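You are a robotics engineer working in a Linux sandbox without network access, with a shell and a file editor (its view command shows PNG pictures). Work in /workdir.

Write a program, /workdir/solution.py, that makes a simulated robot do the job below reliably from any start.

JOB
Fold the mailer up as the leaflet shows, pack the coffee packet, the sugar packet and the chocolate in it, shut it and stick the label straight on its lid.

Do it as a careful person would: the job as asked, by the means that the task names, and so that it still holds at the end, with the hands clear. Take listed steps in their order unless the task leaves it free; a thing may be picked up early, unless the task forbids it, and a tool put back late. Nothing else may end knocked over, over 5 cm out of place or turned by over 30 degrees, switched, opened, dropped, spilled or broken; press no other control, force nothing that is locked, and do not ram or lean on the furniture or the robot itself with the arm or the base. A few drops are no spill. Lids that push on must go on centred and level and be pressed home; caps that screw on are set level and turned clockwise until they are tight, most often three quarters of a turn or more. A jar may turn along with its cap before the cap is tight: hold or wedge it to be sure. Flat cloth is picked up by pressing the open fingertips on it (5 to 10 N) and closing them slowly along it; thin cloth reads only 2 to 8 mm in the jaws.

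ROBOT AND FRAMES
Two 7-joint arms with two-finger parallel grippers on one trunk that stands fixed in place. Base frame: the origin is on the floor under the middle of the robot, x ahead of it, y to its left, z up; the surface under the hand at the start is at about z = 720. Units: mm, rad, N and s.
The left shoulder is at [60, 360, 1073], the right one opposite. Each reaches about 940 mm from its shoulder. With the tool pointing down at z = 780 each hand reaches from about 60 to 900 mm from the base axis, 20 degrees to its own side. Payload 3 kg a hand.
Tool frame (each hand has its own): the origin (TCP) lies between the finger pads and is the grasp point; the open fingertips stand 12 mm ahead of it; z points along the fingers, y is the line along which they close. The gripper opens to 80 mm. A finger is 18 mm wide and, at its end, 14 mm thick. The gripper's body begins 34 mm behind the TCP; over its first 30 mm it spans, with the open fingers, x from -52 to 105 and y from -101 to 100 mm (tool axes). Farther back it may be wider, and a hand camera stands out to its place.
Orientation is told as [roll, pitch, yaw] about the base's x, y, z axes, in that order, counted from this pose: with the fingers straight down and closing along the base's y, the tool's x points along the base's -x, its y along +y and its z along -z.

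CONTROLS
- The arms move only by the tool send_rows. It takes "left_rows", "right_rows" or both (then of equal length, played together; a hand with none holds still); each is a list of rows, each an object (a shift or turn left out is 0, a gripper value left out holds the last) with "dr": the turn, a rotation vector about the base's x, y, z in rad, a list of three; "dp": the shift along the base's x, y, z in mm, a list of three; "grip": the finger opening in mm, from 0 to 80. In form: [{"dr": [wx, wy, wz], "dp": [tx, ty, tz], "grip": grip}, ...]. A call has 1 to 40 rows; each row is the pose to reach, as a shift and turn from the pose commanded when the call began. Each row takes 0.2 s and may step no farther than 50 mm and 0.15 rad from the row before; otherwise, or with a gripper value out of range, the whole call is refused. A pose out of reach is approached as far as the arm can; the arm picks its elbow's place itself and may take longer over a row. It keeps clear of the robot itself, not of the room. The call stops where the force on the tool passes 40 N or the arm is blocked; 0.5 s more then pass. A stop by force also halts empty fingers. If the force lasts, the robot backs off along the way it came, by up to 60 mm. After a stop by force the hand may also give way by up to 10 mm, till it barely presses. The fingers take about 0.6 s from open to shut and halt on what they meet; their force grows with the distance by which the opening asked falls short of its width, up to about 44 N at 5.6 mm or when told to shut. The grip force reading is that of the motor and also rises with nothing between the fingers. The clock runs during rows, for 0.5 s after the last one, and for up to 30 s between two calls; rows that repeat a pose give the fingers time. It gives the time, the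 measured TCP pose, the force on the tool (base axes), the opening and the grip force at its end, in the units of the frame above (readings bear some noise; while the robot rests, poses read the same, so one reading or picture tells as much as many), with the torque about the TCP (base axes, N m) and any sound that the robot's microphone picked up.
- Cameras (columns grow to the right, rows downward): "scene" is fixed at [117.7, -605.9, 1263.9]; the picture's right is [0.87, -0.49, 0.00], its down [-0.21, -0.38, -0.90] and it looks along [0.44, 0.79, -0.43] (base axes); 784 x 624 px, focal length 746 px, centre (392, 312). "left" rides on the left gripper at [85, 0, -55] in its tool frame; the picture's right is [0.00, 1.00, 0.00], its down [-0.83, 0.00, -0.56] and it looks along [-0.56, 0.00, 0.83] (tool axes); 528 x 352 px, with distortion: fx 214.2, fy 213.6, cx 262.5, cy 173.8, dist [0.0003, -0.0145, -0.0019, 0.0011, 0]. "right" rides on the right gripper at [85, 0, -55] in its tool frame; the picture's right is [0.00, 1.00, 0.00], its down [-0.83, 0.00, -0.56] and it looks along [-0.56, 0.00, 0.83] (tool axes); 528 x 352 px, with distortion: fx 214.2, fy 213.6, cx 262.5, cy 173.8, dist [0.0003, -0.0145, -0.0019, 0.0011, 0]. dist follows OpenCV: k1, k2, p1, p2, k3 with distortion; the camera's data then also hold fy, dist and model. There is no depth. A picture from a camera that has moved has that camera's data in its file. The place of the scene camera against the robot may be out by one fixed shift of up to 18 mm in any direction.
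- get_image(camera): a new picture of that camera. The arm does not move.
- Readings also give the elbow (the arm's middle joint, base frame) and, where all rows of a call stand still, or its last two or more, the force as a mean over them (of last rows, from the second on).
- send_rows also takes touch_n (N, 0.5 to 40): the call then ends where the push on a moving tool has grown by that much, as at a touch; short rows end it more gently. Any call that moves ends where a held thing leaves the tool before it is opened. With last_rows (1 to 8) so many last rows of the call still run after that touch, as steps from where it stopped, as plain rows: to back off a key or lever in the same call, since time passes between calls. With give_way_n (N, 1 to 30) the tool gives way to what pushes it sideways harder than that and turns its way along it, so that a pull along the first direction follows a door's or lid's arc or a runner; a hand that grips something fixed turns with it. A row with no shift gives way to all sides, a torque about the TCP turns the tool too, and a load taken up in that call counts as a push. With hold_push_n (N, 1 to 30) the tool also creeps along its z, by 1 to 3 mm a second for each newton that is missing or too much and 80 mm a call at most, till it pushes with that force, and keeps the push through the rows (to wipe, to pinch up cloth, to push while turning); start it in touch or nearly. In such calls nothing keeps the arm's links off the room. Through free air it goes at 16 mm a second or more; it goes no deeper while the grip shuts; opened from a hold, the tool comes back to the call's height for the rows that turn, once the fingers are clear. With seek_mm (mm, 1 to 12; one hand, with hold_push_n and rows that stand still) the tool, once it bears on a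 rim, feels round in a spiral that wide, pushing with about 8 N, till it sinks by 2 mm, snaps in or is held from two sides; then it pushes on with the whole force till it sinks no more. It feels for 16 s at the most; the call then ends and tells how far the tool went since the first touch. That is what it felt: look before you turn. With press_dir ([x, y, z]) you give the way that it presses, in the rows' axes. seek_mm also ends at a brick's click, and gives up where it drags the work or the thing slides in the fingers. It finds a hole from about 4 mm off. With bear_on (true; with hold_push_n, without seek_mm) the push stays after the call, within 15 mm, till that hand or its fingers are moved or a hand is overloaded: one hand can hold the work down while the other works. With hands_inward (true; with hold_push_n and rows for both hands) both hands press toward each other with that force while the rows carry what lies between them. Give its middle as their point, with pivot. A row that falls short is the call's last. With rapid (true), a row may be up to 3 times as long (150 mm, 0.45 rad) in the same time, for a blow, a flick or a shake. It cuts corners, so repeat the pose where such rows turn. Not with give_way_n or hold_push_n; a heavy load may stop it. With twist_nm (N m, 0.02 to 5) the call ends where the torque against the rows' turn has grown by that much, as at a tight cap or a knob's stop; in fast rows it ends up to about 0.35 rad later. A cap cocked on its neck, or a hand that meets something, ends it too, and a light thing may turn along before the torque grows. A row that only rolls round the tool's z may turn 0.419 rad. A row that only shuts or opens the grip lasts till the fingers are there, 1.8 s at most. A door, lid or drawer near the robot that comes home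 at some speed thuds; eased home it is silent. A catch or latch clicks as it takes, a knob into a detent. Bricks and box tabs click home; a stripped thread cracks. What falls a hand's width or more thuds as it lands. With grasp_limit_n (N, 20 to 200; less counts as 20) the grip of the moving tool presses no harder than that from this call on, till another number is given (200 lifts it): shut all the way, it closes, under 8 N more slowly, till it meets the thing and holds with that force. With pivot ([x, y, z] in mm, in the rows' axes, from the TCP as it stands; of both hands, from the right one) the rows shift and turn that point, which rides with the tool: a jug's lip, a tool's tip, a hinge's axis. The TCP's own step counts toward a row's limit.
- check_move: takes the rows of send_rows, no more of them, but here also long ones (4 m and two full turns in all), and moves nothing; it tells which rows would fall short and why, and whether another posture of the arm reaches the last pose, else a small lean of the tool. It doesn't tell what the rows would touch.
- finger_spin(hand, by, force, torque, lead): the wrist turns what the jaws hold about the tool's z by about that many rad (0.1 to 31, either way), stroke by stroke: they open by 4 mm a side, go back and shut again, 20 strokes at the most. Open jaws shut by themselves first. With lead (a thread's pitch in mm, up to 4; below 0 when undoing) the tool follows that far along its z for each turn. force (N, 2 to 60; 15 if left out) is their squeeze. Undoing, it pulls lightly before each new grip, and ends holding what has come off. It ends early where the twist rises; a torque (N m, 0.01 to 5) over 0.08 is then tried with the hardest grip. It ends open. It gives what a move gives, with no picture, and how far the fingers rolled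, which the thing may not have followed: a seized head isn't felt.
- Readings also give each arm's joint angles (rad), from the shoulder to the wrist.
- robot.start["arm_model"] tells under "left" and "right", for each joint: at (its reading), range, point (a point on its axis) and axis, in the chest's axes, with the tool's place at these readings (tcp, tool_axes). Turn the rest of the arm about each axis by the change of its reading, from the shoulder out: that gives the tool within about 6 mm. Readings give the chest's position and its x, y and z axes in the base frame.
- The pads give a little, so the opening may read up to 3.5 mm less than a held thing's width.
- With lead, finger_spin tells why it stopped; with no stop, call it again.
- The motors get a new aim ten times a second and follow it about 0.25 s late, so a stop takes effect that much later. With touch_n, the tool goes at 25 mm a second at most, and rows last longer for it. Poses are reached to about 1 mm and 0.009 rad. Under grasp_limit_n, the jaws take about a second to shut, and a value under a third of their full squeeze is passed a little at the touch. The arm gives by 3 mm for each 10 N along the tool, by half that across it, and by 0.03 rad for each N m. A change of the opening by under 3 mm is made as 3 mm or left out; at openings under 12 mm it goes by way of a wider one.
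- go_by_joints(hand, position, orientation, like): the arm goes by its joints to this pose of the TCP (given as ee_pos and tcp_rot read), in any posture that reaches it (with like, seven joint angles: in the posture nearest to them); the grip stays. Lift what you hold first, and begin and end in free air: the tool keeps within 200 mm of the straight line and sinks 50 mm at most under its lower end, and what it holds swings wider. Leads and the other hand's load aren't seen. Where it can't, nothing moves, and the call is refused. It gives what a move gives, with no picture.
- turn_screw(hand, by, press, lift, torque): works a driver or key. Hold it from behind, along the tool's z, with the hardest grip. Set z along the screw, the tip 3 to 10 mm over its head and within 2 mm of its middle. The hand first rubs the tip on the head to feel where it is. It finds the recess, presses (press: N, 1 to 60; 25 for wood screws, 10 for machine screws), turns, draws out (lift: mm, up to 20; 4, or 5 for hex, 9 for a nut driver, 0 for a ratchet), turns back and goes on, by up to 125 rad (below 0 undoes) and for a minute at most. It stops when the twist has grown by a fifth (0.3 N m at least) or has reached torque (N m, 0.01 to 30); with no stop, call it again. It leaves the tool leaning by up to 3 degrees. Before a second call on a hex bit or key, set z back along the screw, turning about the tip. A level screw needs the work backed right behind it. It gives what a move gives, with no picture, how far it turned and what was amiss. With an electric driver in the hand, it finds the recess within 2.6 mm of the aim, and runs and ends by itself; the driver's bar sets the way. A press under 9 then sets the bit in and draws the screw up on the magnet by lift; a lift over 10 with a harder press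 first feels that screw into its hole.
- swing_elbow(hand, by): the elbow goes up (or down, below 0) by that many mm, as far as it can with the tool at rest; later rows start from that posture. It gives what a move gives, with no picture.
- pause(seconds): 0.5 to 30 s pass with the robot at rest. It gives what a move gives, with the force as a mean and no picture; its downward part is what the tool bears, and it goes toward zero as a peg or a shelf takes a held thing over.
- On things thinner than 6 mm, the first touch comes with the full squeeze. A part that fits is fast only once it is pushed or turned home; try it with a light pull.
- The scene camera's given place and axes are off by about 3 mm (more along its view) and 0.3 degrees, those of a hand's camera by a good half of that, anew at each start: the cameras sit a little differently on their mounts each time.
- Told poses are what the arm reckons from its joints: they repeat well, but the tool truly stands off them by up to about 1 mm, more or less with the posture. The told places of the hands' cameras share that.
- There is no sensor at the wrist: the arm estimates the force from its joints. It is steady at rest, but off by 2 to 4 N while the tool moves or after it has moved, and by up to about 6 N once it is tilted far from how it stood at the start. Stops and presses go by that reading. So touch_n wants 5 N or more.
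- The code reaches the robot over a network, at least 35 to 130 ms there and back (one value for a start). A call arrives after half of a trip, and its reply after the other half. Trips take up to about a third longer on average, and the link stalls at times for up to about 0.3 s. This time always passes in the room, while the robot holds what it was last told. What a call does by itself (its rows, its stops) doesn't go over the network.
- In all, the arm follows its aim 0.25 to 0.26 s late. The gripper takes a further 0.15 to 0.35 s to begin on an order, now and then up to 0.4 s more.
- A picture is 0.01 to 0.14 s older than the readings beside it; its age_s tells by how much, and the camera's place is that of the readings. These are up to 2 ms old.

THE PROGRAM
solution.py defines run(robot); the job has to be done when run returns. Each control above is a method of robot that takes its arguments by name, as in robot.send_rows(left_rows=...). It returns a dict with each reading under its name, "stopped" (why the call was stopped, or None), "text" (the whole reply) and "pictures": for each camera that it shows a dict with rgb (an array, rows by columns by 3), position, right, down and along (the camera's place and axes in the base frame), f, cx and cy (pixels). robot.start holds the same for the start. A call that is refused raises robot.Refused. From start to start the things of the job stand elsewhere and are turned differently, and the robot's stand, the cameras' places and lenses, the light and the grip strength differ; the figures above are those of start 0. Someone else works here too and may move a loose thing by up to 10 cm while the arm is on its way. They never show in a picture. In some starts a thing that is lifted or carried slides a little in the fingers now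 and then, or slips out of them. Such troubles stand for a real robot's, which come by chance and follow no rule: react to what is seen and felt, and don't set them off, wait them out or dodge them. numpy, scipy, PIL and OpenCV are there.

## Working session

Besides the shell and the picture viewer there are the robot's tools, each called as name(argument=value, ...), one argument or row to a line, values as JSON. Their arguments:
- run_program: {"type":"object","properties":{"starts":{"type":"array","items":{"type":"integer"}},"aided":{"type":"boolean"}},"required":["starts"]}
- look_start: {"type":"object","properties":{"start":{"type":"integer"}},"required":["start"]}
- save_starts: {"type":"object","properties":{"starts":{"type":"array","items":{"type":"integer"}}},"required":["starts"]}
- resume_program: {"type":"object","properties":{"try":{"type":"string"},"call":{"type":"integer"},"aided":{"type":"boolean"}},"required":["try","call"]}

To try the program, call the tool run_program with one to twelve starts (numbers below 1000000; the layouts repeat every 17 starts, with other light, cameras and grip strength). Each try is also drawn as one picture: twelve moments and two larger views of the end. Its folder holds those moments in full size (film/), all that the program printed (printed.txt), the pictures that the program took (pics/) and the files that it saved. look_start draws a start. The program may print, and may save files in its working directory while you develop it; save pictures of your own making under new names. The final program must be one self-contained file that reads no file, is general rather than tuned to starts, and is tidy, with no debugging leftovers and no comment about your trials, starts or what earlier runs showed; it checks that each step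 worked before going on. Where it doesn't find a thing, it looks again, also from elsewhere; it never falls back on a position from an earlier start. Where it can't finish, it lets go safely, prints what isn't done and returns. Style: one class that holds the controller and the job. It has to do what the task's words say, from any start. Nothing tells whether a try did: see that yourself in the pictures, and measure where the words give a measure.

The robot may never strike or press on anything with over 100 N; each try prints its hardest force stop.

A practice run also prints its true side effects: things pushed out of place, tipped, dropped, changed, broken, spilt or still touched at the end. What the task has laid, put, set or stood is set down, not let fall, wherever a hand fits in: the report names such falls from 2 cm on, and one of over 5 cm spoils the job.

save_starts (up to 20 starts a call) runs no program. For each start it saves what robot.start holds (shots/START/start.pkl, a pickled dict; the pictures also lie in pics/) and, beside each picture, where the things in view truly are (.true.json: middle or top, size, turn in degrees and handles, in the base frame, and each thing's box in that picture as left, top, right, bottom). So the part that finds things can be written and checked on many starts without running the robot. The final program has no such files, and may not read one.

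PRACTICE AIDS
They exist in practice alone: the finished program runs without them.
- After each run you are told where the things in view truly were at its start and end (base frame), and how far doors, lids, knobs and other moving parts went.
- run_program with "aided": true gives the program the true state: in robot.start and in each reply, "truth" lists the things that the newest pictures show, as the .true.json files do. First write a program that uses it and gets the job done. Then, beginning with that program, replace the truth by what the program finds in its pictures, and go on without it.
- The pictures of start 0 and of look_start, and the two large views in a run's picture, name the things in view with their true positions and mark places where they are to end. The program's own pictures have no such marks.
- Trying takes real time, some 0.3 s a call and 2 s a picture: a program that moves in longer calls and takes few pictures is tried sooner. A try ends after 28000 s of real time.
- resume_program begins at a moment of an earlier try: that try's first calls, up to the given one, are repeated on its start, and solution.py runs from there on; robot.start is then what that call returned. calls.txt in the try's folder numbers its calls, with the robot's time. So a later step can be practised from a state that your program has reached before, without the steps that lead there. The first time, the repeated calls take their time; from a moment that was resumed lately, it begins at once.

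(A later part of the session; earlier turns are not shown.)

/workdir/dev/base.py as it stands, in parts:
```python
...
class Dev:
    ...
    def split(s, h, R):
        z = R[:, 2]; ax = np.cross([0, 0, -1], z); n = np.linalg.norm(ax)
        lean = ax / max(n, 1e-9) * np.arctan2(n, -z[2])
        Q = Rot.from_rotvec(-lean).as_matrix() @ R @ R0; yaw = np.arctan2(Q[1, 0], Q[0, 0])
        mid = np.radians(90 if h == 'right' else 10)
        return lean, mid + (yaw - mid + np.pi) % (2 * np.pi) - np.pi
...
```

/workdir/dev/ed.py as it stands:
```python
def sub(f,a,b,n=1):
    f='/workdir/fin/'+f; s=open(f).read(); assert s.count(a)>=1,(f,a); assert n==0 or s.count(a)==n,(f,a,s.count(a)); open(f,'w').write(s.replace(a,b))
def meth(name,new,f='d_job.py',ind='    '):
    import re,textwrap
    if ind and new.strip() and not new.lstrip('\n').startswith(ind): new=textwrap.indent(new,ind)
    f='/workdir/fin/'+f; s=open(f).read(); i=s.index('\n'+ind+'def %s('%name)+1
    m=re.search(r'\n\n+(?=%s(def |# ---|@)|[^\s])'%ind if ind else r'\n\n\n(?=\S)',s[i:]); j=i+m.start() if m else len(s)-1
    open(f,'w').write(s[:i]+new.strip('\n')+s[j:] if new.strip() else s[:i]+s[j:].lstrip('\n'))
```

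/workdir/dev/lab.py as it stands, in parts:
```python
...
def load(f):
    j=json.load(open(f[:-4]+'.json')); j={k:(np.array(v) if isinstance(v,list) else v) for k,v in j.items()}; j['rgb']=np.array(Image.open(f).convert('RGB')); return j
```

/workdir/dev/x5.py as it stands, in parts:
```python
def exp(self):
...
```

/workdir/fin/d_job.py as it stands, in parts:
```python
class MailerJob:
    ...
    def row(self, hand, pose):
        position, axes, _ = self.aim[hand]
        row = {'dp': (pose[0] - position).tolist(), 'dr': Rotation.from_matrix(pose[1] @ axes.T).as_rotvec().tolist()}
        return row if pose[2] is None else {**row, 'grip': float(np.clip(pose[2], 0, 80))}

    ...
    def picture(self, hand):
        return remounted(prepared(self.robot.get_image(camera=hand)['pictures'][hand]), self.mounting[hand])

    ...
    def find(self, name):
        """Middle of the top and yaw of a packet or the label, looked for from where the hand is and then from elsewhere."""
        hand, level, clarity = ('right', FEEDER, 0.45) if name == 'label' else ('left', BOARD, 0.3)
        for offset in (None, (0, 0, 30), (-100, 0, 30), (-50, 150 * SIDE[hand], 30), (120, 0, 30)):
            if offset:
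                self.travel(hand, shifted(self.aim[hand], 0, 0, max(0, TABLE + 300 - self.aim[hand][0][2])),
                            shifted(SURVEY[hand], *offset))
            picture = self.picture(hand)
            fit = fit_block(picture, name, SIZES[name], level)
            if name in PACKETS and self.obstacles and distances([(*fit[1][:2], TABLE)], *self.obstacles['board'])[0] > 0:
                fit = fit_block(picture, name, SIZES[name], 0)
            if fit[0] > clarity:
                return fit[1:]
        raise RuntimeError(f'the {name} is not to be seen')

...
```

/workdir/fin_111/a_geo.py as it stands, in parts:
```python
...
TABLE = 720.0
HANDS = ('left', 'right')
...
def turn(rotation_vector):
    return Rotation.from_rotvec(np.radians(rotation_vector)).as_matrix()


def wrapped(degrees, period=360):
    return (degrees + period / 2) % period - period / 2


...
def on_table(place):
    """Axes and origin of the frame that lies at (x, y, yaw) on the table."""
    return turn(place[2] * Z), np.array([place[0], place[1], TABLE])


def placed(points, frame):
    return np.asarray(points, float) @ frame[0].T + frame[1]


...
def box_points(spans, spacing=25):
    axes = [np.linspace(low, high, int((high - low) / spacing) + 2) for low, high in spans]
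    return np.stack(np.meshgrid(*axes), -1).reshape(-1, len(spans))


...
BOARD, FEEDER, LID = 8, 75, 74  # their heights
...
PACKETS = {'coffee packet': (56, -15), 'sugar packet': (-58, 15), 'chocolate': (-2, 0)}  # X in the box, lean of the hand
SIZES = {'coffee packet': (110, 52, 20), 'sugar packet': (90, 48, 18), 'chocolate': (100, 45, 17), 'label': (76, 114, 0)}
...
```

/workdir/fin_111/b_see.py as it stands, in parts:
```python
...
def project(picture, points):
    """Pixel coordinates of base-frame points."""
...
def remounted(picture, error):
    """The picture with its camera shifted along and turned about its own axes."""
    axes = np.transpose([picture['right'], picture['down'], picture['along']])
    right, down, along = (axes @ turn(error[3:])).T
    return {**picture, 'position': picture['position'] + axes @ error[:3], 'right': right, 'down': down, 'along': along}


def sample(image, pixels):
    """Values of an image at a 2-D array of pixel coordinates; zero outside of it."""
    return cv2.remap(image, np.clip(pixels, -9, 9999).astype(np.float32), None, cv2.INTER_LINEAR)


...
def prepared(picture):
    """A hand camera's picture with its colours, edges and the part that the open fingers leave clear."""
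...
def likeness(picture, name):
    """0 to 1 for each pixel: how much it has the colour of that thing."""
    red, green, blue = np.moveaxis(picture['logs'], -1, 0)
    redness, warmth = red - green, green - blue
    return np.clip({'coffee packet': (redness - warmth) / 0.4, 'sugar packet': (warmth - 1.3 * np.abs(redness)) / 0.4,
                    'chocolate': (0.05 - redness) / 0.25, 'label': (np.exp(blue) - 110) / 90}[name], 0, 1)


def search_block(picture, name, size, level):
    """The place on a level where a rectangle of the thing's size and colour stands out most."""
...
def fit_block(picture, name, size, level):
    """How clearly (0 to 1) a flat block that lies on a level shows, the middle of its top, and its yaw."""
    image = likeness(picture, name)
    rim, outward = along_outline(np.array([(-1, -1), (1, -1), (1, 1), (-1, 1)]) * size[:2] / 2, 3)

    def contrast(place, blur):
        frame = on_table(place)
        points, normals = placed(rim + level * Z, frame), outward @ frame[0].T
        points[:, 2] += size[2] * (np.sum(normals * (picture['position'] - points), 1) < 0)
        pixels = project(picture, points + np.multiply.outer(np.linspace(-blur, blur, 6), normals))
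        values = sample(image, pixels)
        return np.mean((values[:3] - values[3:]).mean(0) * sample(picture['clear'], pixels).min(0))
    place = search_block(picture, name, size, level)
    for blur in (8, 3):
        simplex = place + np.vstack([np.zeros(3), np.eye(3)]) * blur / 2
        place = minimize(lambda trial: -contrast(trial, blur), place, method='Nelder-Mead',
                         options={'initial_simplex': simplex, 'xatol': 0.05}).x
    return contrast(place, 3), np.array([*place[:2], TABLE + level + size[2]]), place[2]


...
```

View /workdir/view/a.png

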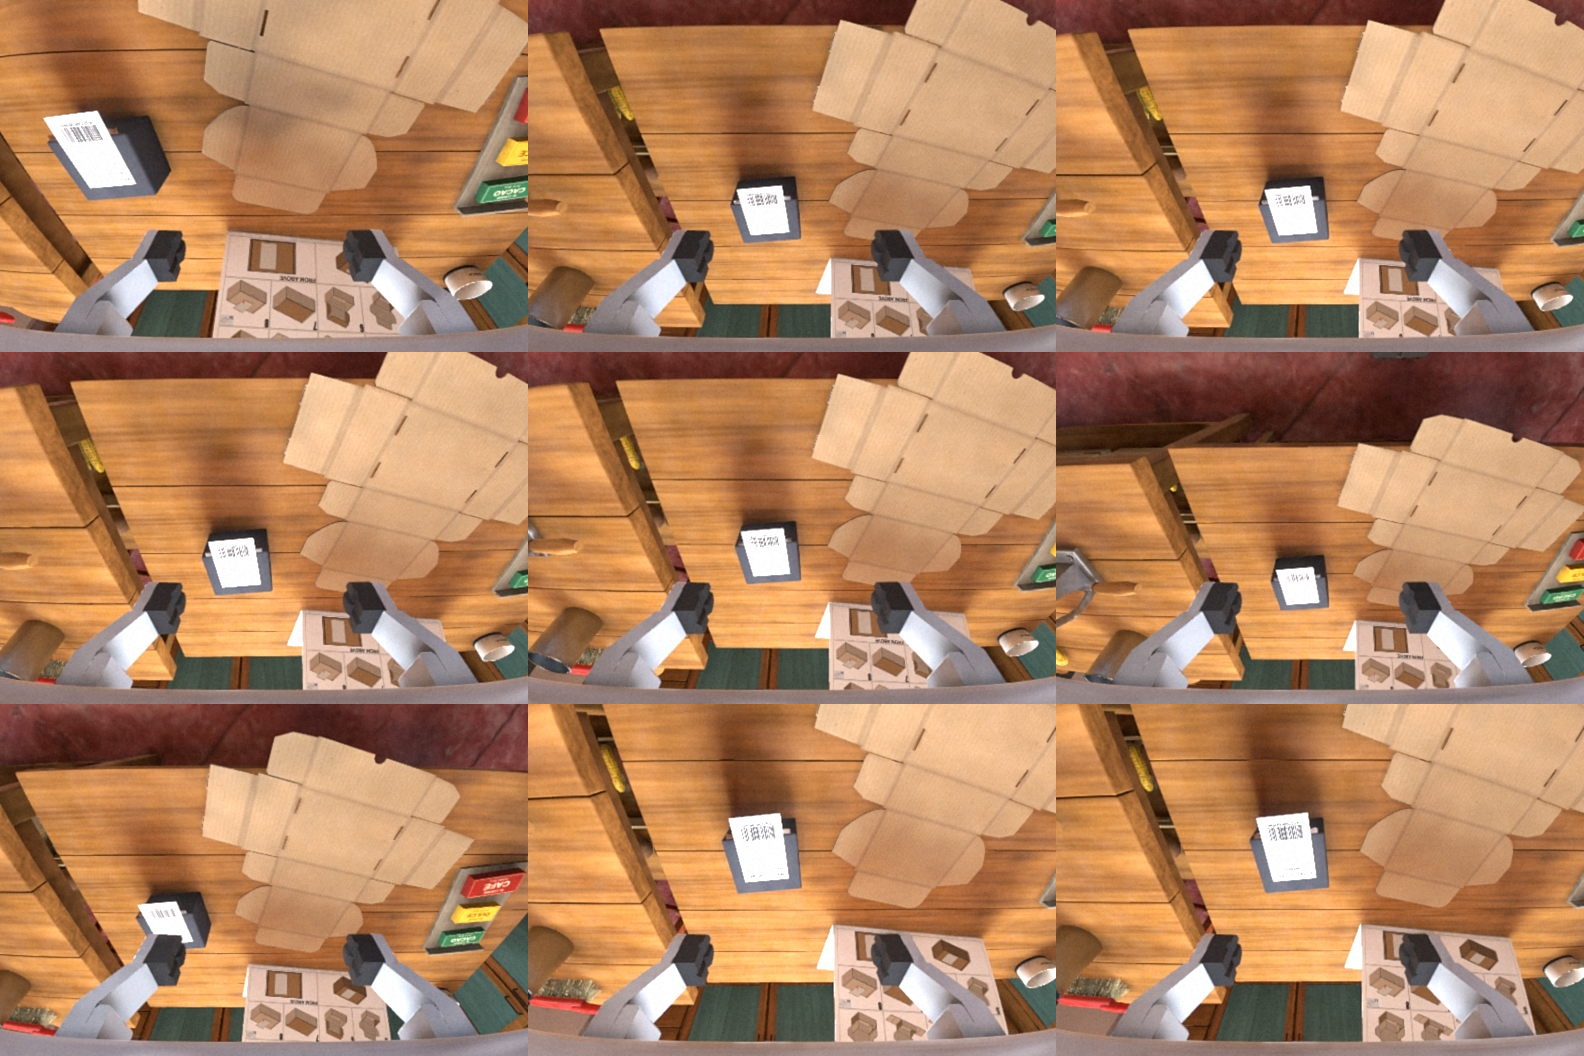

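```bash
cd /workdir/dev; export OMP_NUM_THREADS=1 OPENBLAS_NUM_THREADS=1; cat > gather.py <<'E'
# gathers the pictures of finds and of the labelled lid from the logs
import pickle,glob,numpy as np,cv2,os
out=[]
for d in sorted(glob.glob('/workdir/runs/*')):
    n=int(os.path.basename(d)[:3])
    if n<89 or not os.path.exists(d+'/log.pkl'): continue
    try: L=pickle.load(open(d+'/log.pkl','rb'))
    except Exception as e: print(d,e); continue
    for e in L:
        if e['kind']=='thing' or (e['kind']=='look' and e['name']=='label_on_lid'):
            out.append(dict(run=os.path.basename(d),kind=e['kind'],name=e['name'],tag=e['tag'],pics=e['pics'],T={k:v for k,v in e['T'].items() if k in ('label','coffee packet','sugar packet','chocolate')},got=e['got'],mounting=e['mounting']))
pickle.dump(out,open('/workdir/dev/things.pkl','wb')); import collections; print(collections.Counter((o['kind'],o['name']) for o in out)); print(sorted({int(o['run'].split('start')[1]) for o in out}))
E
python gather.py; ls /workdir/shots | wc -l; ls /workdir/shots | sort -n | tr '\n' ' '
```

```text
Counter({('thing', 'coffee packet'): 168, ('thing', 'label'): 167, ('thing', 'chocolate'): 163, ('thing', 'sugar packet'): 162, ('look', 'label_on_lid'): 76})
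[0, 1, 2, 3, 4, 5, 6, 9, 10, 12, 14, 15, 16, 17, 18, 19, 21, 23, 25, 26, 28, 29, 30, 32, 33, 35, 37, 38, 39, 41, 43, 44, 45, 46, 47, 48, 50, 51, 52, 53, 55, 56, 57, 59, 60, 62, 64, 66, 67]
17
0 1 2 3 4 5 6 7 8 9 10 11 12 13 14 15 16 
```

save_starts(
  starts=[100,101,102,103,104,105,106,107,108,109,110,111,112,113,114,115,116,117,118,119],
)

```text
shots/100: start.pkl, pics/000_scene.true.json, pics/000_right.true.json, pics/000_left.true.json
shots/101: start.pkl, pics/000_scene.true.json, pics/000_right.true.json, pics/000_left.true.json
shots/102: start.pkl, pics/000_scene.true.json, pics/000_right.true.json, pics/000_left.true.json
shots/103: start.pkl, pics/000_scene.true.json, pics/000_right.true.json, pics/000_left.true.json
shots/104: start.pkl, pics/000_scene.true.json, pics/000_right.true.json, pics/000_left.true.json
shots/105: start.pkl, pics/000_scene.true.json, pics/000_right.true.json, pics/000_left.true.json
shots/106: start.pkl, pics/000_scene.true.json, pics/000_right.true.json, pics/000_left.true.json
shots/107: start.pkl, pics/000_scene.true.json, pics/000_right.true.json, pics/000_left.true.json
shots/108: start.pkl, pics/000_scene.true.json, pics/000_right.true.json, pics/000_left.true.json
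shots/109: start.pkl, pics/000_scene.true.json, pics/000_right.true.json, pics/000_left.true.json
shots/110: start.pkl, pics/000_scene.true.json, pics/000_right.true.json, pics/000_left.true.json
shots/111: start.pkl, pics/000_scene.true.json, pics/000_right.true.json, pics/000_left.true.json
shots/112: start.pkl, pics/000_scene.true.json, pics/000_right.true.json, pics/000_left.true.json
shots/113: start.pkl, pics/000_scene.true.json, pics/000_right.true.json, pics/000_left.true.json
shots/114: start.pkl, pics/000_scene.true.json, pics/000_right.true.json, pics/000_left.true.json
shots/115: start.pkl, pics/000_scene.true.json, pics/000_right.true.json, pics/000_left.true.json
shots/116: start.pkl, pics/000_scene.true.json, pics/000_right.true.json, pics/000_left.true.json
shots/117: start.pkl, pics/000_scene.true.json, pics/000_right.true.json, pics/000_left.true.json
shots/118: start.pkl, pics/000_scene.true.json, pics/000_right.true.json, pics/000_left.true.json
shots/119: start.pkl, pics/000_scene.true.json, pics/000_right.true.json, pics/000_left.true.json
```

save_starts(
  starts=[120,121,122,123,124,125,126,127,128,129,130,131,132,133,134,135,136,137,138,139],
)

```text
shots/120: start.pkl, pics/000_scene.true.json, pics/000_right.true.json, pics/000_left.true.json
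shots/121: start.pkl, pics/000_scene.true.json, pics/000_right.true.json, pics/000_left.true.json
shots/122: start.pkl, pics/000_scene.true.json, pics/000_right.true.json, pics/000_left.true.json
shots/123: start.pkl, pics/000_scene.true.json, pics/000_right.true.json, pics/000_left.true.json
shots/124: start.pkl, pics/000_scene.true.json, pics/000_right.true.json, pics/000_left.true.json
shots/125: start.pkl, pics/000_scene.true.json, pics/000_right.true.json, pics/000_left.true.json
shots/126: start.pkl, pics/000_scene.true.json, pics/000_right.true.json, pics/000_left.true.json
shots/127: start.pkl, pics/000_scene.true.json, pics/000_right.true.json, pics/000_left.true.json
shots/128: start.pkl, pics/000_scene.true.json, pics/000_right.true.json, pics/000_left.true.json
shots/129: start.pkl, pics/000_scene.true.json, pics/000_right.true.json, pics/000_left.true.json
shots/130: start.pkl, pics/000_scene.true.json, pics/000_right.true.json, pics/000_left.true.json
shots/131: start.pkl, pics/000_scene.true.json, pics/000_right.true.json, pics/000_left.true.json
shots/132: start.pkl, pics/000_scene.true.json, pics/000_right.true.json, pics/000_left.true.json
shots/133: start.pkl, pics/000_scene.true.json, pics/000_right.true.json, pics/000_left.true.json
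shots/134: start.pkl, pics/000_scene.true.json, pics/000_right.true.json, pics/000_left.true.json
shots/135: start.pkl, pics/000_scene.true.json, pics/000_right.true.json, pics/000_left.true.json
shots/136: start.pkl, pics/000_scene.true.json, pics/000_right.true.json, pics/000_left.true.json
shots/137: start.pkl, pics/000_scene.true.json, pics/000_right.true.json, pics/000_left.true.json
shots/138: start.pkl, pics/000_scene.true.json, pics/000_right.true.json, pics/000_left.true.json
shots/139: start.pkl, pics/000_scene.true.json, pics/000_right.true.json, pics/000_left.true.json
```

```bash
cd /workdir/dev; export OMP_NUM_THREADS=1 OPENBLAS_NUM_THREADS=1; cat cam.py | head -30; cat > ev_things.py <<'E'
import pickle,sys,collections
exec(open('/workdir/fin/a_geo.py').read()+open('/workdir/fin/b_see.py').read())
np.set_printoptions(suppress=True,precision=2,linewidth=200)
D=pickle.load(open('/workdir/dev/things.pkl','rb'))
def pic(p,m=None):
    q={k:v for k,v in p.items() if k!='png'}; q['rgb']=cv2.imdecode(np.frombuffer(p['png'],np.uint8),1); q=prepared(q)
    return q if m is None else remounted(q,m)
def colours(P,centre,yaw,size):
    f=on_table((*centre[:2],yaw)); pts=box_points([(-size[0]/2+5,size[0]/2-5),(-size[1]/2+5,size[1]/2-5),(centre[2]-TABLE,)*2],5)
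    px=project(P,placed(pts,f))[None]; return np.median(sample(P['rgb'],px)[0],0)
E
python - <<'E'
exec(open('/workdir/dev/ev_things.py').read())
rows=collections.OrderedDict()
for o in D:
    if o['kind']=='thing' and o['name']=='label' and o['tag']==0:
        P=pic(o['pics']['right']); m,yaw=o['got']; n=int(o['run'].split('start')[1])
        if n in rows: continue
        lab=colours(P,m,yaw,(76,114)); R=turn((wrapped(yaw+90,180)-90)*Z)
        fe=np.median(sample(P['rgb'],project(P,m+np.array([(x,y,0) for x in (-48,48) for y in range(0,60,5)])@R.T)[None])[0],0)
        med=np.median(P['rgb'][P['clear']>0],0)
        rows[n]=(n,lab,fe,med,fit_block(P,'label',SIZES['label'],FEEDER)[0])
for r in sorted(rows.values(),key=lambda r:r[4]): print(r[0],r[1].astype(int),r[2].astype(int),r[3].astype(int),round(r[4],2),end=' | ')
E
```

```text
import numpy as np, cv2, json, pickle
from PIL import Image
def load(path):
    p=json.load(open(path.replace('.png','.json')))
    p={k:(np.array(v,float) if isinstance(v,list) else v) for k,v in p.items()}
    p['rgb']=np.array(Image.open(path).convert('RGB'))
    return p
def proj(p,P):
    P=np.atleast_2d(P)-p['position']
    x=P@p['right'];y=P@p['down'];z=P@p['along']
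    x=x/z;y=y/z
    if 'dist' in p:
        k1,k2,p1,p2,k3=p['dist'];r2=x*x+y*y
        g=1+k1*r2+k2*r2*r2+k3*r2**3
        x,y=x*g+2*p1*x*y+p2*(r2+2*x*x),y*g+p1*(r2+2*y*y)+2*p2*x*y
    return np.c_[p['f']*x+p['cx'],p.get('fy',p['f'])*y+p['cy']]
def ray(p,uv):
    uv=np.atleast_2d(np.array(uv,float))
    K=np.array([[p['f'],0,p['cx']],[0,p.get('fy',p['f']),p['cy']],[0,0,1]])
    n=cv2.undistortPoints(uv.reshape(-1,1,2),K,np.array(p.get('dist',np.zeros(5)),float)).reshape(-1,2)
    return n[:,:1]*p['right']+n[:,1:]*p['down']+p['along']
def onz(p,uv,z):
    d=ray(p,uv);t=(z-p['position'][2])/d[:,2]
    return p['position']+d*t[:,None]
def ortho(p,c,ex,ey,ur,vr,res):
    u=np.arange(ur[0],ur[1],res);v=np.arange(vr[1],vr[0],-res)
    U,V=np.meshgrid(u,v)
    P=np.array(c)+U.reshape(-1,1)*np.array(ex)+V.reshape(-1,1)*np.array(ey)
    q=proj(p,P).astype(np.float32).reshape(len(v),len(u),2)
    bad=((P-p['position'])@p['along']<0.5*np.linalg.norm(P-p['position'],axis=1)).reshape(len(v),len(u))
3 [247 231 222] [87 79 80] [158  97  52] 0.52 | 1 [254 253 250] [94 86 86] [157 100  54] 0.53 | 41 [254 254 251] [87 83 85] [150  96  52] 0.54 | 59 [254 254 254] [110 111 123] [190 132  80] 0.55 | 19 [233 228 213] [74 71 69] [132  86  46] 0.56 | 12 [249 248 251] [101  96  99] [164 107  62] 0.56 | 6 [255 255 254] [107 101 102] [187 127  69] 0.57 | 35 [243 237 233] [79 76 80] [141  91  52] 0.59 | 39 [249 240 226] [79 73 71] [144  90  49] 0.62 | 14 [248 238 229] [86 79 78] [150  96  51] 0.64 | 56 [254 245 219] [86 73 67] [151  87  42] 0.64 | 5 [241 220 207] [70 63 63] [136  83  45] 0.64 | 53 [252 248 246] [77 76 84] [133  87  49] 0.65 | 25 [246 241 234] [82 77 79] [149  96  56] 0.65 | 38 [247 231 220] [84 80 81] [176 117  65] 0.65 | 60 [254 250 244] [100  91  89] [172 109  61] 0.66 | 47 [254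 254 253] [97 94 96] [164 111  60] 0.67 | 33 [227 217 211] [74 70 72] [132  83  48] 0.67 | 51 [234 218 203] [78 68 65] [135  81  45] 0.68 | 18 [225 216 204] [73 68 66] [134  85  47] 0.69 | 16 [233 225 215] [76 72 72] [136  86  48] 0.69 | 28 [245 243 237] [78 74 75] [136  87  47] 0.69 | 43 [252 248 240] [93 85 83] [161 102  57] 0.7 | 52 [235 217 199] [76 67 64] [133  81  43] 0.7 | 17 [231 220 205] [76 72 70] [128  84  48] 0.71 | 32 [229 220 217] [81 73 72] [140  87  49] 0.72 | 62 [254 254 253] [90 89 93] [158 106  61] 0.72 | 37 [253 253 252] [84 84 85] [143  95  51] 0.72 | 64 [252 244 236] [79 73 75] [143  89  49] 0.72 | 57 [253 250 240] [88 79 78] [160  99  54] 0.72 | 23 [245 233 225] [91 81 79] [156 100  52] 0.73 | 44 [254 254 251] [91 86 84] [151  96  49] 0.73 | 10 [251 238 218] [80 74 70] [143  91  51] 0.73 | 26 [254 254 254] [ 94  96 105] [163 114  67] 0.74 | 50 [212 202 189] [64 62 62] [115  73  42] 0.74 | 45 [239 231 221] [79 71 71] [143  88  49] 0.75 | 66 [253 246 231] [91 82 79] [150  92  50] 0.76 | 29 [251 239 221] [80 73 70] [130  80  42] 0.77 | 9 [250 236 230] [77 73 77] [141  89  52] 0.77 | 30 [244 242 236] [81 77 78] [150  96  54] 0.78 | 2 [232 225 214] [70 66 66] [127  80  41] 0.79 | 48 [254 253 248] [87 82 82] [153  99  54] 0.79 | 0 [240 234 221] [78 72 70] [139  88  50] 0.8 | 4 [225 202 185] [74 72 72] [152 100  56] 0.8 | 46 [243 222 204] [72 64 63] [119  72  38] 0.8 | 67 [248 233 217] [75 69 67] [133  82  43] 0.8 | 55 [207 188 185] [70 67 70] [153  98  57] 0.81 | 21 [209 188 178] [63 58 61] [134  86  46] 0.81 | 15 [238 224 209] [72 66 63] [129  79  40] 0.85 | 
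```

```bash
cd /workdir/dev; export OMP_NUM_THREADS=1 OPENBLAS_NUM_THREADS=1; cat > ev2.py <<'E'
exec(open('/workdir/dev/ev_things.py').read())
import cam
old=likeness
def new(picture,name):
    if name!='label': return old(picture,name)
    red, green, blue = np.moveaxis(picture['logs'], -1, 0)
    white=np.percentile(blue[picture['clear']>0],99.5)
    return np.clip(1+(blue-white+0.1)/0.4,0,1)*np.clip(1+(blue-red+0.22)/0.2,0,1)
def ev(P,level):
    global likeness; r=[]
    for likeness in (old,new): r.append(fit_block(P,'label',SIZES['label'],level))
    return r
def blank(P,m,yaw,col):
    q=dict(P); rgb=P['rgb'].copy(); px=project(P,placed([(x*42,y*61,m[2]-TABLE) for x,y in ((-1,-1),(1,-1),(1,1),(-1,1))],on_table((*m[:2],yaw))))
    cv2.fillPoly(rgb,[px.round().astype(np.int32)],col); q['rgb']=rgb; return prepared(q)
mode=sys.argv[1]; R=[]
if mode=='feeder':
    for o in [o for o in D if o['kind']=='thing' and o['name']=='label' and 'label' in o['T']][::2]:
        P=pic(o['pics']['right'],o['mounting']['right']); t=o['T']['label']; c=np.array(t['centre']); r=ev(P,FEEDER); f=ev(blank(P,c,t['yaw'],(80,75,75)),FEEDER)
        R.append([int(o['run'].split('start')[1]),r[0][0],r[1][0],f[0][0],f[1][0],*[np.linalg.norm((x[1]-c)[:2]) for x in r],*[abs(wrapped(x[2]-t['yaw'],180)) for x in r]])
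    import glob
    for fn in sorted(glob.glob('/workdir/runs/116_start59/pics/0[23]*right.png'))[1:]:
        r=ev(prepared(cam.load(fn)),FEEDER); print(fn[-13:],round(r[0][0],2),round(r[1][0],2),r[1][1])
else:
    for o in [o for o in D if o['kind']=='look' and 'label' in o['T']][::2]:
        t=o['T']['label']; c=np.array(t['centre'])
        for h in o['pics']:
            P=pic(o['pics'][h],o['mounting'][h]); r=ev(P,LID)
            col=np.median(sample(P['rgb'],project(P,c+np.array([(x,y,0) for x in (-30,0,30) for y in (50,55,-50)]))[None])[0],0)
            f=ev(blank(P,c,t['yaw'],col.tolist()),LID); on=lambda x: x[0] if np.linalg.norm((x[1]-c)[:2])<110 else 0
            R.append([int(o['run'].split('start')[1]),r[0][0],r[1][0],on(f[0]),on(f[1]),*[np.linalg.norm((x[1]-c)[:2]) for x in r],*[abs(wrapped(x[2]-t['yaw'],180)) for x in r]])
R=np.array(R); print(mode,len(R),'cols: start old new falseold falsenew errold errnew yawold yawnew'); print(np.percentile(R,[0,5,50,95,100],axis=0)); print(R[np.argsort(R[:,2])[:4]])
E
(python ev2.py feeder > /tmp/a.txt 2>&1 &); python ev2.py lid; sleep 20; cat /tmp/a.txt
```

```text
lid 76 cols: start old new falseold falsenew errold errnew yawold yawnew
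[[  5.     0.01   0.02   0.     0.     0.21   0.27   0.     0.  ]
 [ 13.     0.08   0.07   0.     0.     0.47   0.53   0.08   0.06]
 [ 43.5    0.61   0.68   0.     0.     2.01   2.01   1.05   1.12]
 [ 64.5    0.7    0.77   0.     0.   530.66 529.3   53.72  54.9 ]
 [ 67.     0.76   0.81   0.     0.   570.6  583.25  87.12  87.66]]
[[ 29.     0.02   0.02   0.     0.   565.29 575.94   9.08   2.01]
 [ 18.     0.03   0.03   0.     0.   452.42 451.43  45.79  46.55]
 [ 18.     0.09   0.03   0.     0.   454.38 452.4   27.16  44.38]
 [ 18.     0.23   0.06   0.     0.   529.48 515.38  29.91  34.21]]
024_right.png 0.4 0.65 [ 669.26 -366.69  795.  ]
026_right.png 0.41 0.65 [ 669.75 -366.99  795.  ]
029_right.png 0.38 0.59 [ 667.94 -366.89  795.  ]
031_right.png 0.25 0.28 [ 651.41 -385.81  795.  ]
034_right.png 0.44 0.68 [ 671.01 -367.1   795.  ]
036_right.png 0.49 0.74 [ 670.9  -366.96  795.  ]
feeder 82 cols: start old new falseold falsenew errold errnew yawold yawnew
[[ 0.    0.45  0.56  0.    0.    0.09  0.08  0.    0.  ]
 [ 2.1   0.54  0.66  0.    0.    0.37  0.37  0.03  0.04]
 [33.    0.77  0.79  0.1   0.26  1.47  1.55  0.26  0.29]
 [62.    0.93  0.92  0.27  0.51  4.08  4.05  0.65  0.64]
 [67.    0.95  0.97  0.29  0.53  5.03  5.15  0.75  1.08]]
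[[66.    0.81  0.56  0.17  0.25  0.66  0.86  0.66  0.91]
 [41.    0.54  0.59  0.29  0.3   3.43  3.63  0.59  0.22]
 [16.    0.85  0.64  0.    0.    0.66  0.9   0.17  0.39]
 [ 5.    0.64  0.66  0.06  0.08  1.75  1.51  0.59  0.54]]
```

```bash
cd /workdir/dev; export OMP_NUM_THREADS=1 OPENBLAS_NUM_THREADS=1; sed -i "s/white=np.percentile(blue\[picture\['clear'\]>0\],99.5)/white=max(np.percentile(blue[picture['clear']>0],99.5),np.log(200))/; s/1+(blue-white+0.1)\/0.4/1+(blue-white+0.12)\/0.45/; s/if o\['kind'\]=='look' and 'label' in o\['T'\]\]\[::2\]/if o['kind']=='look' and 'label' in o['T'] and int(o['run'][:3])>=110][::2]/" ev2.py; (python ev2.py feeder > /tmp/a.txt 2>&1 &); python ev2.py lid; sleep 45; cat /tmp/a.txt
```

```text
lid 48 cols: start old new falseold falsenew errold errnew yawold yawnew
[[ 35.     0.02   0.04   0.     0.     0.21   0.22   0.     0.  ]
 [ 37.     0.33   0.57   0.     0.     0.47   0.46   0.05   0.04]
 [ 50.5    0.62   0.71   0.     0.     1.85   1.86   0.54   0.59]
 [ 66.     0.71   0.78   0.     0.     4.28   4.31   2.13   2.11]
 [ 67.     0.76   0.8    0.     0.   570.6  564.77  53.51  86.47]]
[[ 46.     0.02   0.04   0.     0.   570.6  564.77   4.47   9.98]
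 [ 46.     0.28   0.28   0.     0.   159.86 167.16  53.51  86.47]
 [ 56.     0.69   0.56   0.     0.     1.92   2.01   0.69   0.82]
 [ 67.     0.54   0.58   0.     0.     0.96   0.95   0.69   0.84]]
024_right.png 0.4 0.6 [ 669.19 -366.7   795.  ]
026_right.png 0.41 0.6 [ 669.58 -367.06  795.  ]
029_right.png 0.38 0.55 [ 667.65 -366.9   795.  ]
031_right.png 0.25 0.28 [ 651.36 -385.74  795.  ]
034_right.png 0.44 0.63 [ 670.81 -367.13  795.  ]
036_right.png 0.49 0.7 [ 670.92 -367.04  795.  ]
feeder 82 cols: start old new falseold falsenew errold errnew yawold yawnew
[[ 0.    0.45  0.58  0.    0.    0.09  0.08  0.    0.01]
 [ 2.1   0.54  0.66  0.    0.    0.37  0.38  0.03  0.03]
 [33.    0.77  0.79  0.1   0.12  1.47  1.59  0.26  0.26]
 [62.    0.93  0.93  0.27  0.29  4.08  4.04  0.65  0.64]
 [67.    0.95  0.97  0.29  0.32  5.03  5.07  0.75  1.04]]
[[41.    0.54  0.58  0.29  0.29  3.43  3.61  0.59  0.22]
 [66.    0.81  0.62  0.17  0.22  0.66  0.9   0.66  0.92]
 [59.    0.45  0.65  0.25  0.32  3.19  1.98  0.03  0.05]
 [ 5.    0.64  0.65  0.06  0.04  1.75  1.66  0.59  0.56]]
```

```bash
cd /workdir/dev; export OMP_NUM_THREADS=1 OPENBLAS_NUM_THREADS=1; python - <<'E'
exec(open('/workdir/dev/ev_things.py').read())
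import cam,json
# brightness spread over many starts, and packet clarity in the start pictures where in view
R=[]
for n in list(range(17))+list(range(100,140)):
    for h in HANDS:
        p=cam.load('/workdir/shots/%d/pics/000_%s.png'%(n,h)); P=prepared(p); m=np.median(p['rgb'][P['clear']>0],0); R.append([n,h=='left',*m,m[2]/m[0]])
R=np.array(R); print(np.percentile(R,[0,5,50,95,100],axis=0)); print(R[np.argsort(R[:,3])[[0,1,2,3,-4,-3,-2,-1]]]); print(R[np.argsort(R[:,5])[[0,1,2,-3,-2,-1]]])
for name in PACKETS:
    R=[]
    for o in [o for o in D if o['name']==name and name in o['T']][::2]:
        P=pic(o['pics']['left'],o['mounting']['left']); t=o['T'][name]; r=fit_block(P,name,SIZES[name],BOARD if t['centre'][2]>733 else 0)
        R.append([int(o['run'].split('start')[1]),r[0],np.linalg.norm((r[1]-t['centre'])[:2])])
    R=np.array(R); print(name,len(R),np.percentile(R[:,1],[0,5,50,100]),R[:,2].max(),R[np.argsort(R[:,1])[:4]].tolist())
E
```

```text
[[  0.     0.   101.    66.    39.     0.33]
 [  2.65   0.   119.3   75.65  42.     0.34]
 [111.     0.5  143.    93.    56.     0.4 ]
 [136.35   1.   166.35 113.7   69.35   0.45]
 [139.     1.   181.   119.    79.     0.49]]
[[  5.     1.   101.    66.    41.     0.41]
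 [100.     1.   108.    66.    39.     0.36]
 [124.     0.   113.    71.    39.     0.35]
 [120.     0.   114.    74.    45.     0.39]
 [118.     0.   176.   117.    70.     0.4 ]
 [123.     0.   171.   117.    75.     0.44]
 [136.     0.   173.   117.    69.     0.4 ]
 [118.     1.   181.   119.    79.     0.44]]
[[135.     1.   120.    75.    39.     0.33]
 [126.     0.   150.    95.    50.     0.33]
 [139.     0.   122.    78.    41.     0.34]
 [116.     0.   150.   103.    69.     0.46]
 [130.     0.   160.   115.    78.     0.49]
 [122.     0.   120.    84.    59.     0.49]]
coffee packet 84 [0.12 0.39 0.65 0.78] 15.081420795474433 [[15.0, 0.12468099594116211, 1.3653797956218516], [52.0, 0.3755519390106201, 5.482448437857364], [15.0, 0.3867192566394806, 15.081420795474433], [18.0, 0.3875446617603302, 2.5078152459506944]]
sugar packet 81 [0.03 0.49 0.61 0.82] 613.8985908794374 [[12.0, 0.030346650630235672, 303.1558422972452], [15.0, 0.05607939884066582, 598.3518051313205], [15.0, 0.05897027626633644, 613.8985908794374], [62.0, 0.4797033965587616, 1.7344781938641425]]
chocolate 81 [0.   0.39 0.53 0.8 ] 1145.4627885706284 [[10.0, 0.0, 1145.4627885706284], [28.0, 0.0012369792675599456, 635.7428253622246], [17.0, 0.3752729892730713, 1.9391601204165083], [52.0, 0.3761213719844818, 4.26505246568445]]
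```

```bash
cd /workdir/dev; export OMP_NUM_THREADS=1 OPENBLAS_NUM_THREADS=1; PYTHONPATH=/workdir/dev python - <<'E'
from ed import *
sub('b_see.py',"""    return np.clip({'coffee packet': (redness - warmth) / 0.4, 'sugar packet': (warmth - 1.3 * np.abs(redness)) / 0.4,
                    'chocolate': (0.05 - redness) / 0.25, 'label': (np.exp(blue) - 110) / 90}[name], 0, 1)
""","""    if name == 'label':
        white = max(np.percentile(blue[picture['clear'] > 0], 99.5), np.log(200))
        return (np.clip((blue - white + 0.57) / 0.45, 0, 1) * np.clip((blue - red + 0.42) / 0.2, 0, 1)).astype(np.float32)
    return np.clip({'coffee packet': (redness - warmth) / 0.4, 'sugar packet': (warmth - 1.3 * np.abs(redness)) / 0.4,
                    'chocolate': (0.05 - redness) / 0.25}[name], 0, 1)
""")
sub('d_job.py',"('right', FEEDER, 0.45)","('right', FEEDER, 0.4)")
E
cat > ev3.py <<'E'
exec(open('/workdir/dev/ev_things.py').read())
import cam,json
def blank(P,m,yaw,size):
    q=dict(P); rgb=P['rgb'].copy(); px=project(P,placed([(x*(size[0]/2+4),y*(size[1]/2+4),z) for x,y in ((-1,-1),(1,-1),(1,1),(-1,1)) for z in (8,size[2]+9)],on_table((*m[:2],yaw))))
    cv2.fillConvexPoly(rgb,cv2.convexHull(px.round().astype(np.int32)),(140,120,95)); q['rgb']=rgb; return prepared(q)
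if sys.argv[1]=='a':
  for name in PACKETS:
    R=[]
    for o in [o for o in D if o['name']==name and name in o['T'] and int(o['run'][:3])>=104][::3]:
        P=pic(o['pics']['left'],o['mounting']['left']); t=o['T'][name]; r=fit_block(P,name,SIZES[name],BOARD if t['centre'][2]>733 else 0)
        f=fit_block(blank(P,t['centre'],t['yaw'],SIZES[name]),name,SIZES[name],BOARD)
        R.append([int(o['run'].split('start')[1]),r[0],np.linalg.norm((r[1]-t['centre'])[:2]),f[0]])
    R=np.array(R); print(name,len(R),'true',np.percentile(R[:,1],[0,5,50,100]),'err',R[:,2].max(),'false',np.percentile(R[:,3],[50,95,100]))
else:
  for name in PACKETS:
    R=[]
    for n in range(100,140):
        fn='/workdir/shots/%d/pics/000_left.png'%n; T=json.load(open(fn[:-4]+'.true.json')); T=T if isinstance(T,list) else T['things']; T={t['name']:t for t in T}
        if name not in T: continue
        P=prepared(cam.load(fn)); t=T[name]; c=np.array(t['centre'])
        if sample(P['clear'],project(P,c+np.array([(x,y,0) for x in (-45,45) for y in (-45,45)]))[None]).min()<1: continue
        r=fit_block(P,name,SIZES[name],BOARD); R.append([n,r[0],np.linalg.norm((r[1]-c)[:2])])
    R=np.array(R); print(name,len(R),'true',np.percentile(R[:,1],[0,5,50,100]),'err',R[:,2].max(),R[np.argsort(R[:,1])[:3]].round(2).tolist())
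E
(python ev3.py a > /tmp/a.txt 2>&1 &); python ev3.py b; sleep 40; cat /tmp/a.txt
```

```text
coffee packet 38 true [0.35 0.38 0.6  0.74] err 5.51092881002068 [[115.0, 0.35, 2.57], [103.0, 0.37, 0.66], [132.0, 0.38, 2.81]]
sugar packet 38 true [0.37 0.46 0.55 0.7 ] err 5.665878511028044 [[130.0, 0.37, 5.67], [104.0, 0.45, 3.95], [105.0, 0.47, 0.45]]
chocolate 37 true [0.33 0.34 0.48 0.77] err 6.961998890186161 [[120.0, 0.33, 2.49], [112.0, 0.34, 3.29], [110.0, 0.34, 0.92]]
coffee packet 41 true [0.02 0.39 0.67 0.78] err 595.6144998918581 false [0.09 0.25 0.27]
sugar packet 38 true [0.5  0.52 0.7  0.85] err 4.185167150385731 false [0.08 0.28 0.45]
chocolate 39 true [0.37 0.38 0.51 0.72] err 5.082347567727674 false [0.01 0.25 0.29]
```

```bash
cd /workdir/dev; export OMP_NUM_THREADS=1 OPENBLAS_NUM_THREADS=1; sed -i 's/return contrast(place, 3), np.array/return contrast(place, 7), np.array/' ../fin/b_see.py; (python ev3.py a > /tmp/a.txt 2>&1 &); python ev3.py b; python - <<'E'
exec(open('/workdir/dev/ev_things.py').read())
for o in [o for o in D if o['name']=='coffee packet' and o['name'] in o['T'] and int(o['run'][:3])>=104][::3]:
    t=o['T'][o['name']]
    if t['centre'][2]<736 or t['centre'][2]>740: print(o['run'],o['tag'],t['centre'],o['got'])
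E
python ev2.py feeder | tail -12; cat /tmp/a.txt
```

```text
coffee packet 38 true [0.63 0.67 0.82 0.9 ] err 5.51092881002068 [[103.0, 0.63, 0.66], [115.0, 0.64, 2.57], [132.0, 0.68, 2.81]]
sugar packet 38 true [0.64 0.67 0.79 0.89] err 5.665878511028044 [[130.0, 0.64, 5.67], [105.0, 0.64, 0.45], [126.0, 0.68, 1.56]]
chocolate 37 true [0.56 0.59 0.72 0.92] err 6.961998890186161 [[120.0, 0.56, 2.49], [110.0, 0.57, 0.92], [134.0, 0.59, 3.26]]
034_right.png 0.83 0.83 [ 670.81 -367.13  795.  ]
036_right.png 0.88 0.88 [ 670.92 -367.04  795.  ]
feeder 82 cols: start old new falseold falsenew errold errnew yawold yawnew
[[ 0.    0.63  0.63  0.    0.    0.08  0.08  0.01  0.01]
 [ 2.1   0.78  0.78  0.    0.    0.38  0.38  0.03  0.03]
 [33.    0.93  0.93  0.13  0.14  1.59  1.59  0.26  0.26]
 [62.    0.99  0.99  0.38  0.38  4.04  4.04  0.64  0.64]
 [67.    1.    1.    0.43  0.43  5.07  5.07  1.04  1.04]]
[[66.    0.63  0.63  0.24  0.24  0.9   0.9   0.92  0.92]
 [41.    0.7   0.7   0.38  0.38  3.61  3.61  0.22  0.22]
 [56.    0.76  0.76  0.13  0.13  2.54  2.54  0.44  0.44]
 [ 5.    0.77  0.77  0.05  0.05  1.66  1.66  0.56  0.56]]
coffee packet 41 true [0.03 0.67 0.86 0.94] err 595.6144998918581 false [0.14 0.38 0.4 ]
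sugar packet 38 true [0.72 0.76 0.87 0.97] err 4.185167150385731 false [0.08 0.27 0.48]
chocolate 39 true [0.59 0.61 0.75 0.9 ] err 5.082347567727674 false [0.02 0.35 0.37]
```

```bash
cd /workdir/dev; export OMP_NUM_THREADS=1 OPENBLAS_NUM_THREADS=1; python - <<'E'
exec(open('/workdir/dev/ev_things.py').read())
from PIL import Image
name='coffee packet'
for o in [o for o in D if o['name']==name and o['name'] in o['T'] and int(o['run'][:3])>=104][::3]:
    t=o['T'][o['name']]; P=pic(o['pics']['left'],o['mounting']['left']); r=fit_block(P,name,SIZES[name],BOARD)
    if r[0]<0.5:
        print(o['run'],o['tag'],t['centre'],t['yaw'],o['got'],r,P['position'],search_block(P,name,SIZES[name],BOARD))
        Image.fromarray(np.hstack([P['rgb'],np.dstack([likeness(P,name)*255]*3).astype(np.uint8)])).save('/workdir/view/a.png')
E
```

```text
111_start66 6 [446.0, 359.0, 736.0] -28.0 (array([452.51, 454.76, 748.  ]), np.float64(93.10073978463458)) (np.float32(0.02539396), array([ 550.45, -227.38,  748.  ]), np.float64(86.1788355496536)) [362.15  -1.29 930.29] [ 538. -215.   90.]
```

View /workdir/view/a.png

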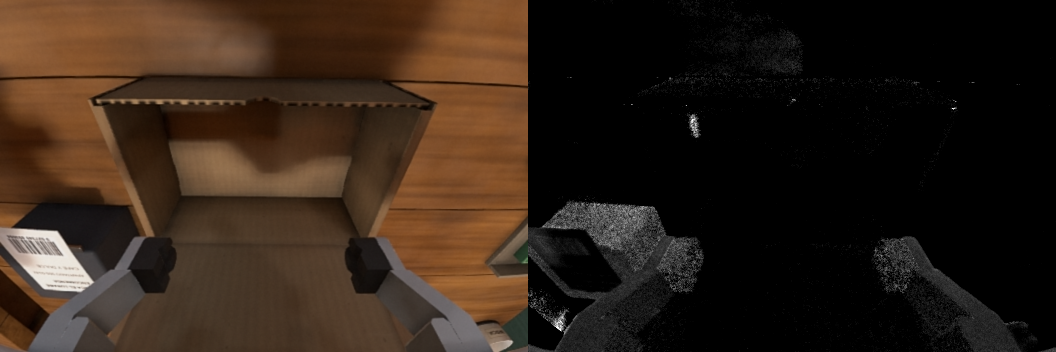

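```bash
cd /workdir/dev; export OMP_NUM_THREADS=1 OPENBLAS_NUM_THREADS=1; python - <<'E'
exec(open('/workdir/dev/ev_things.py').read())
import glob,cam,os
R={n:[] for n in PACKETS}
for d in sorted(glob.glob('/workdir/runs/11[01]_*')):
    L=pickle.load(open(d+'/log.pkl','rb')); mv=[e for e in L if e['kind']=='move' and e['where'].startswith('is_packed')][::2]; row=[]
    for e in mv:
        f=[g for g in ('%s/pics/%03d_left.png'%(d,e['call']+k) for k in (1,2,3)) if os.path.exists(g)][0]; P=prepared(cam.load(f))
        inside = placed(box_points([(-96, 96), (-65, 65), (22, 22)], 3), on_table(e['place']))
        row.append([sample(likeness(P,n),project(P,inside)[None]).mean()*192*130/SIZES[n][0]/SIZES[n][1] for n in PACKETS])
    print(d[-11:],' '.join(str(np.round(r,2)) for r in row))
E
```

```text
Traceback (most recent call last):
  File "<stdin>", line 7, in <module>
IndexError: list index out of range
```

```bash
cd /workdir/dev; export OMP_NUM_THREADS=1 OPENBLAS_NUM_THREADS=1; python - <<'E'
exec(open('/workdir/dev/ev_things.py').read())
import glob,cam,os
for d in sorted(glob.glob('/workdir/runs/11[01]_*')):
    L=pickle.load(open(d+'/log.pkl','rb')); mv=[e for e in L if e['kind']=='move' and e['where'].startswith('is_packed')][::2]; row=[]
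    if not mv: continue
    pics=[(f,cam.json.load(open(f))) for f in sorted(glob.glob(d+'/pics/*_left.json'))]
    for e in mv:
        c=[f for f,j in pics if np.linalg.norm(np.array(j['position'])-(np.array(e['left_ee_pos'])+(-85,0,55)))<12 and 0<int(os.path.basename(f)[:3])-e['call']<14]
        if not c: row.append([-1]); continue
        P=prepared(cam.load(c[0][:-5]+'.png'))
        inside = placed(box_points([(-96, 96), (-65, 65), (22, 22)], 3), on_table(e['place']))
        row.append([sample(likeness(P,n),project(P,inside)[None]).mean()*192*130/SIZES[n][0]/SIZES[n][1] for n in PACKETS])
    print(d[-11:],' '.join(str(np.round(r,2)) for r in row))
E
ls /workdir/runs/111_start66/pics | wc -l; ls /workdir/runs/111_start66/pics | tail -3
```

```text
110_start35 [-1] [-1] [1.05 0.02 0.  ]
110_start37 [-1] [-1] [1.2  0.17 0.  ]
110_start39 [-1] [-1] [1.   0.03 0.  ]
110_start41 [-1] [-1] [1.22 0.05 0.  ]
110_start43 [-1] [-1] [1.05 0.01 0.  ] [1.05 0.93 0.  ]
110_start44 [-1] [-1] [1.16 0.05 0.  ]
110_start45 [-1] [-1] [1.13 0.06 0.  ]
110_start46 [-1] [-1] [-1]
110_start47 [-1] [-1] [-1] [-1]
110_start48 [-1] [-1] [1.1  0.01 0.  ]
110_start50 [-1] [-1] [-1]
111_start51 [-1] [-1] [-1]
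111_start52 [-1] [-1] [-1]
111_start53 [-1] [-1] [1.26 0.02 0.  ]
111_start55 [-1] [-1] [0.96 0.03 0.  ]
111_start56 [-1] [-1] [-1] [0.01 0.1  0.  ] [1.01 0.07 0.  ]
111_start57 [-1] [-1] [1.13 0.03 0.  ]
111_start59 [-1] [-1] [-1]
111_start60 [-1] [-1] [1.01 0.15 0.  ]
111_start62 [-1] [-1] [1.02 0.12 0.  ]
111_start64 [-1] [-1] [-1]
111_start66 [-1] [-1] [-1] [-1]
111_start67 [-1] [-1] [-1]
220
626_right.png
627_scene.json
627_scene.png
```

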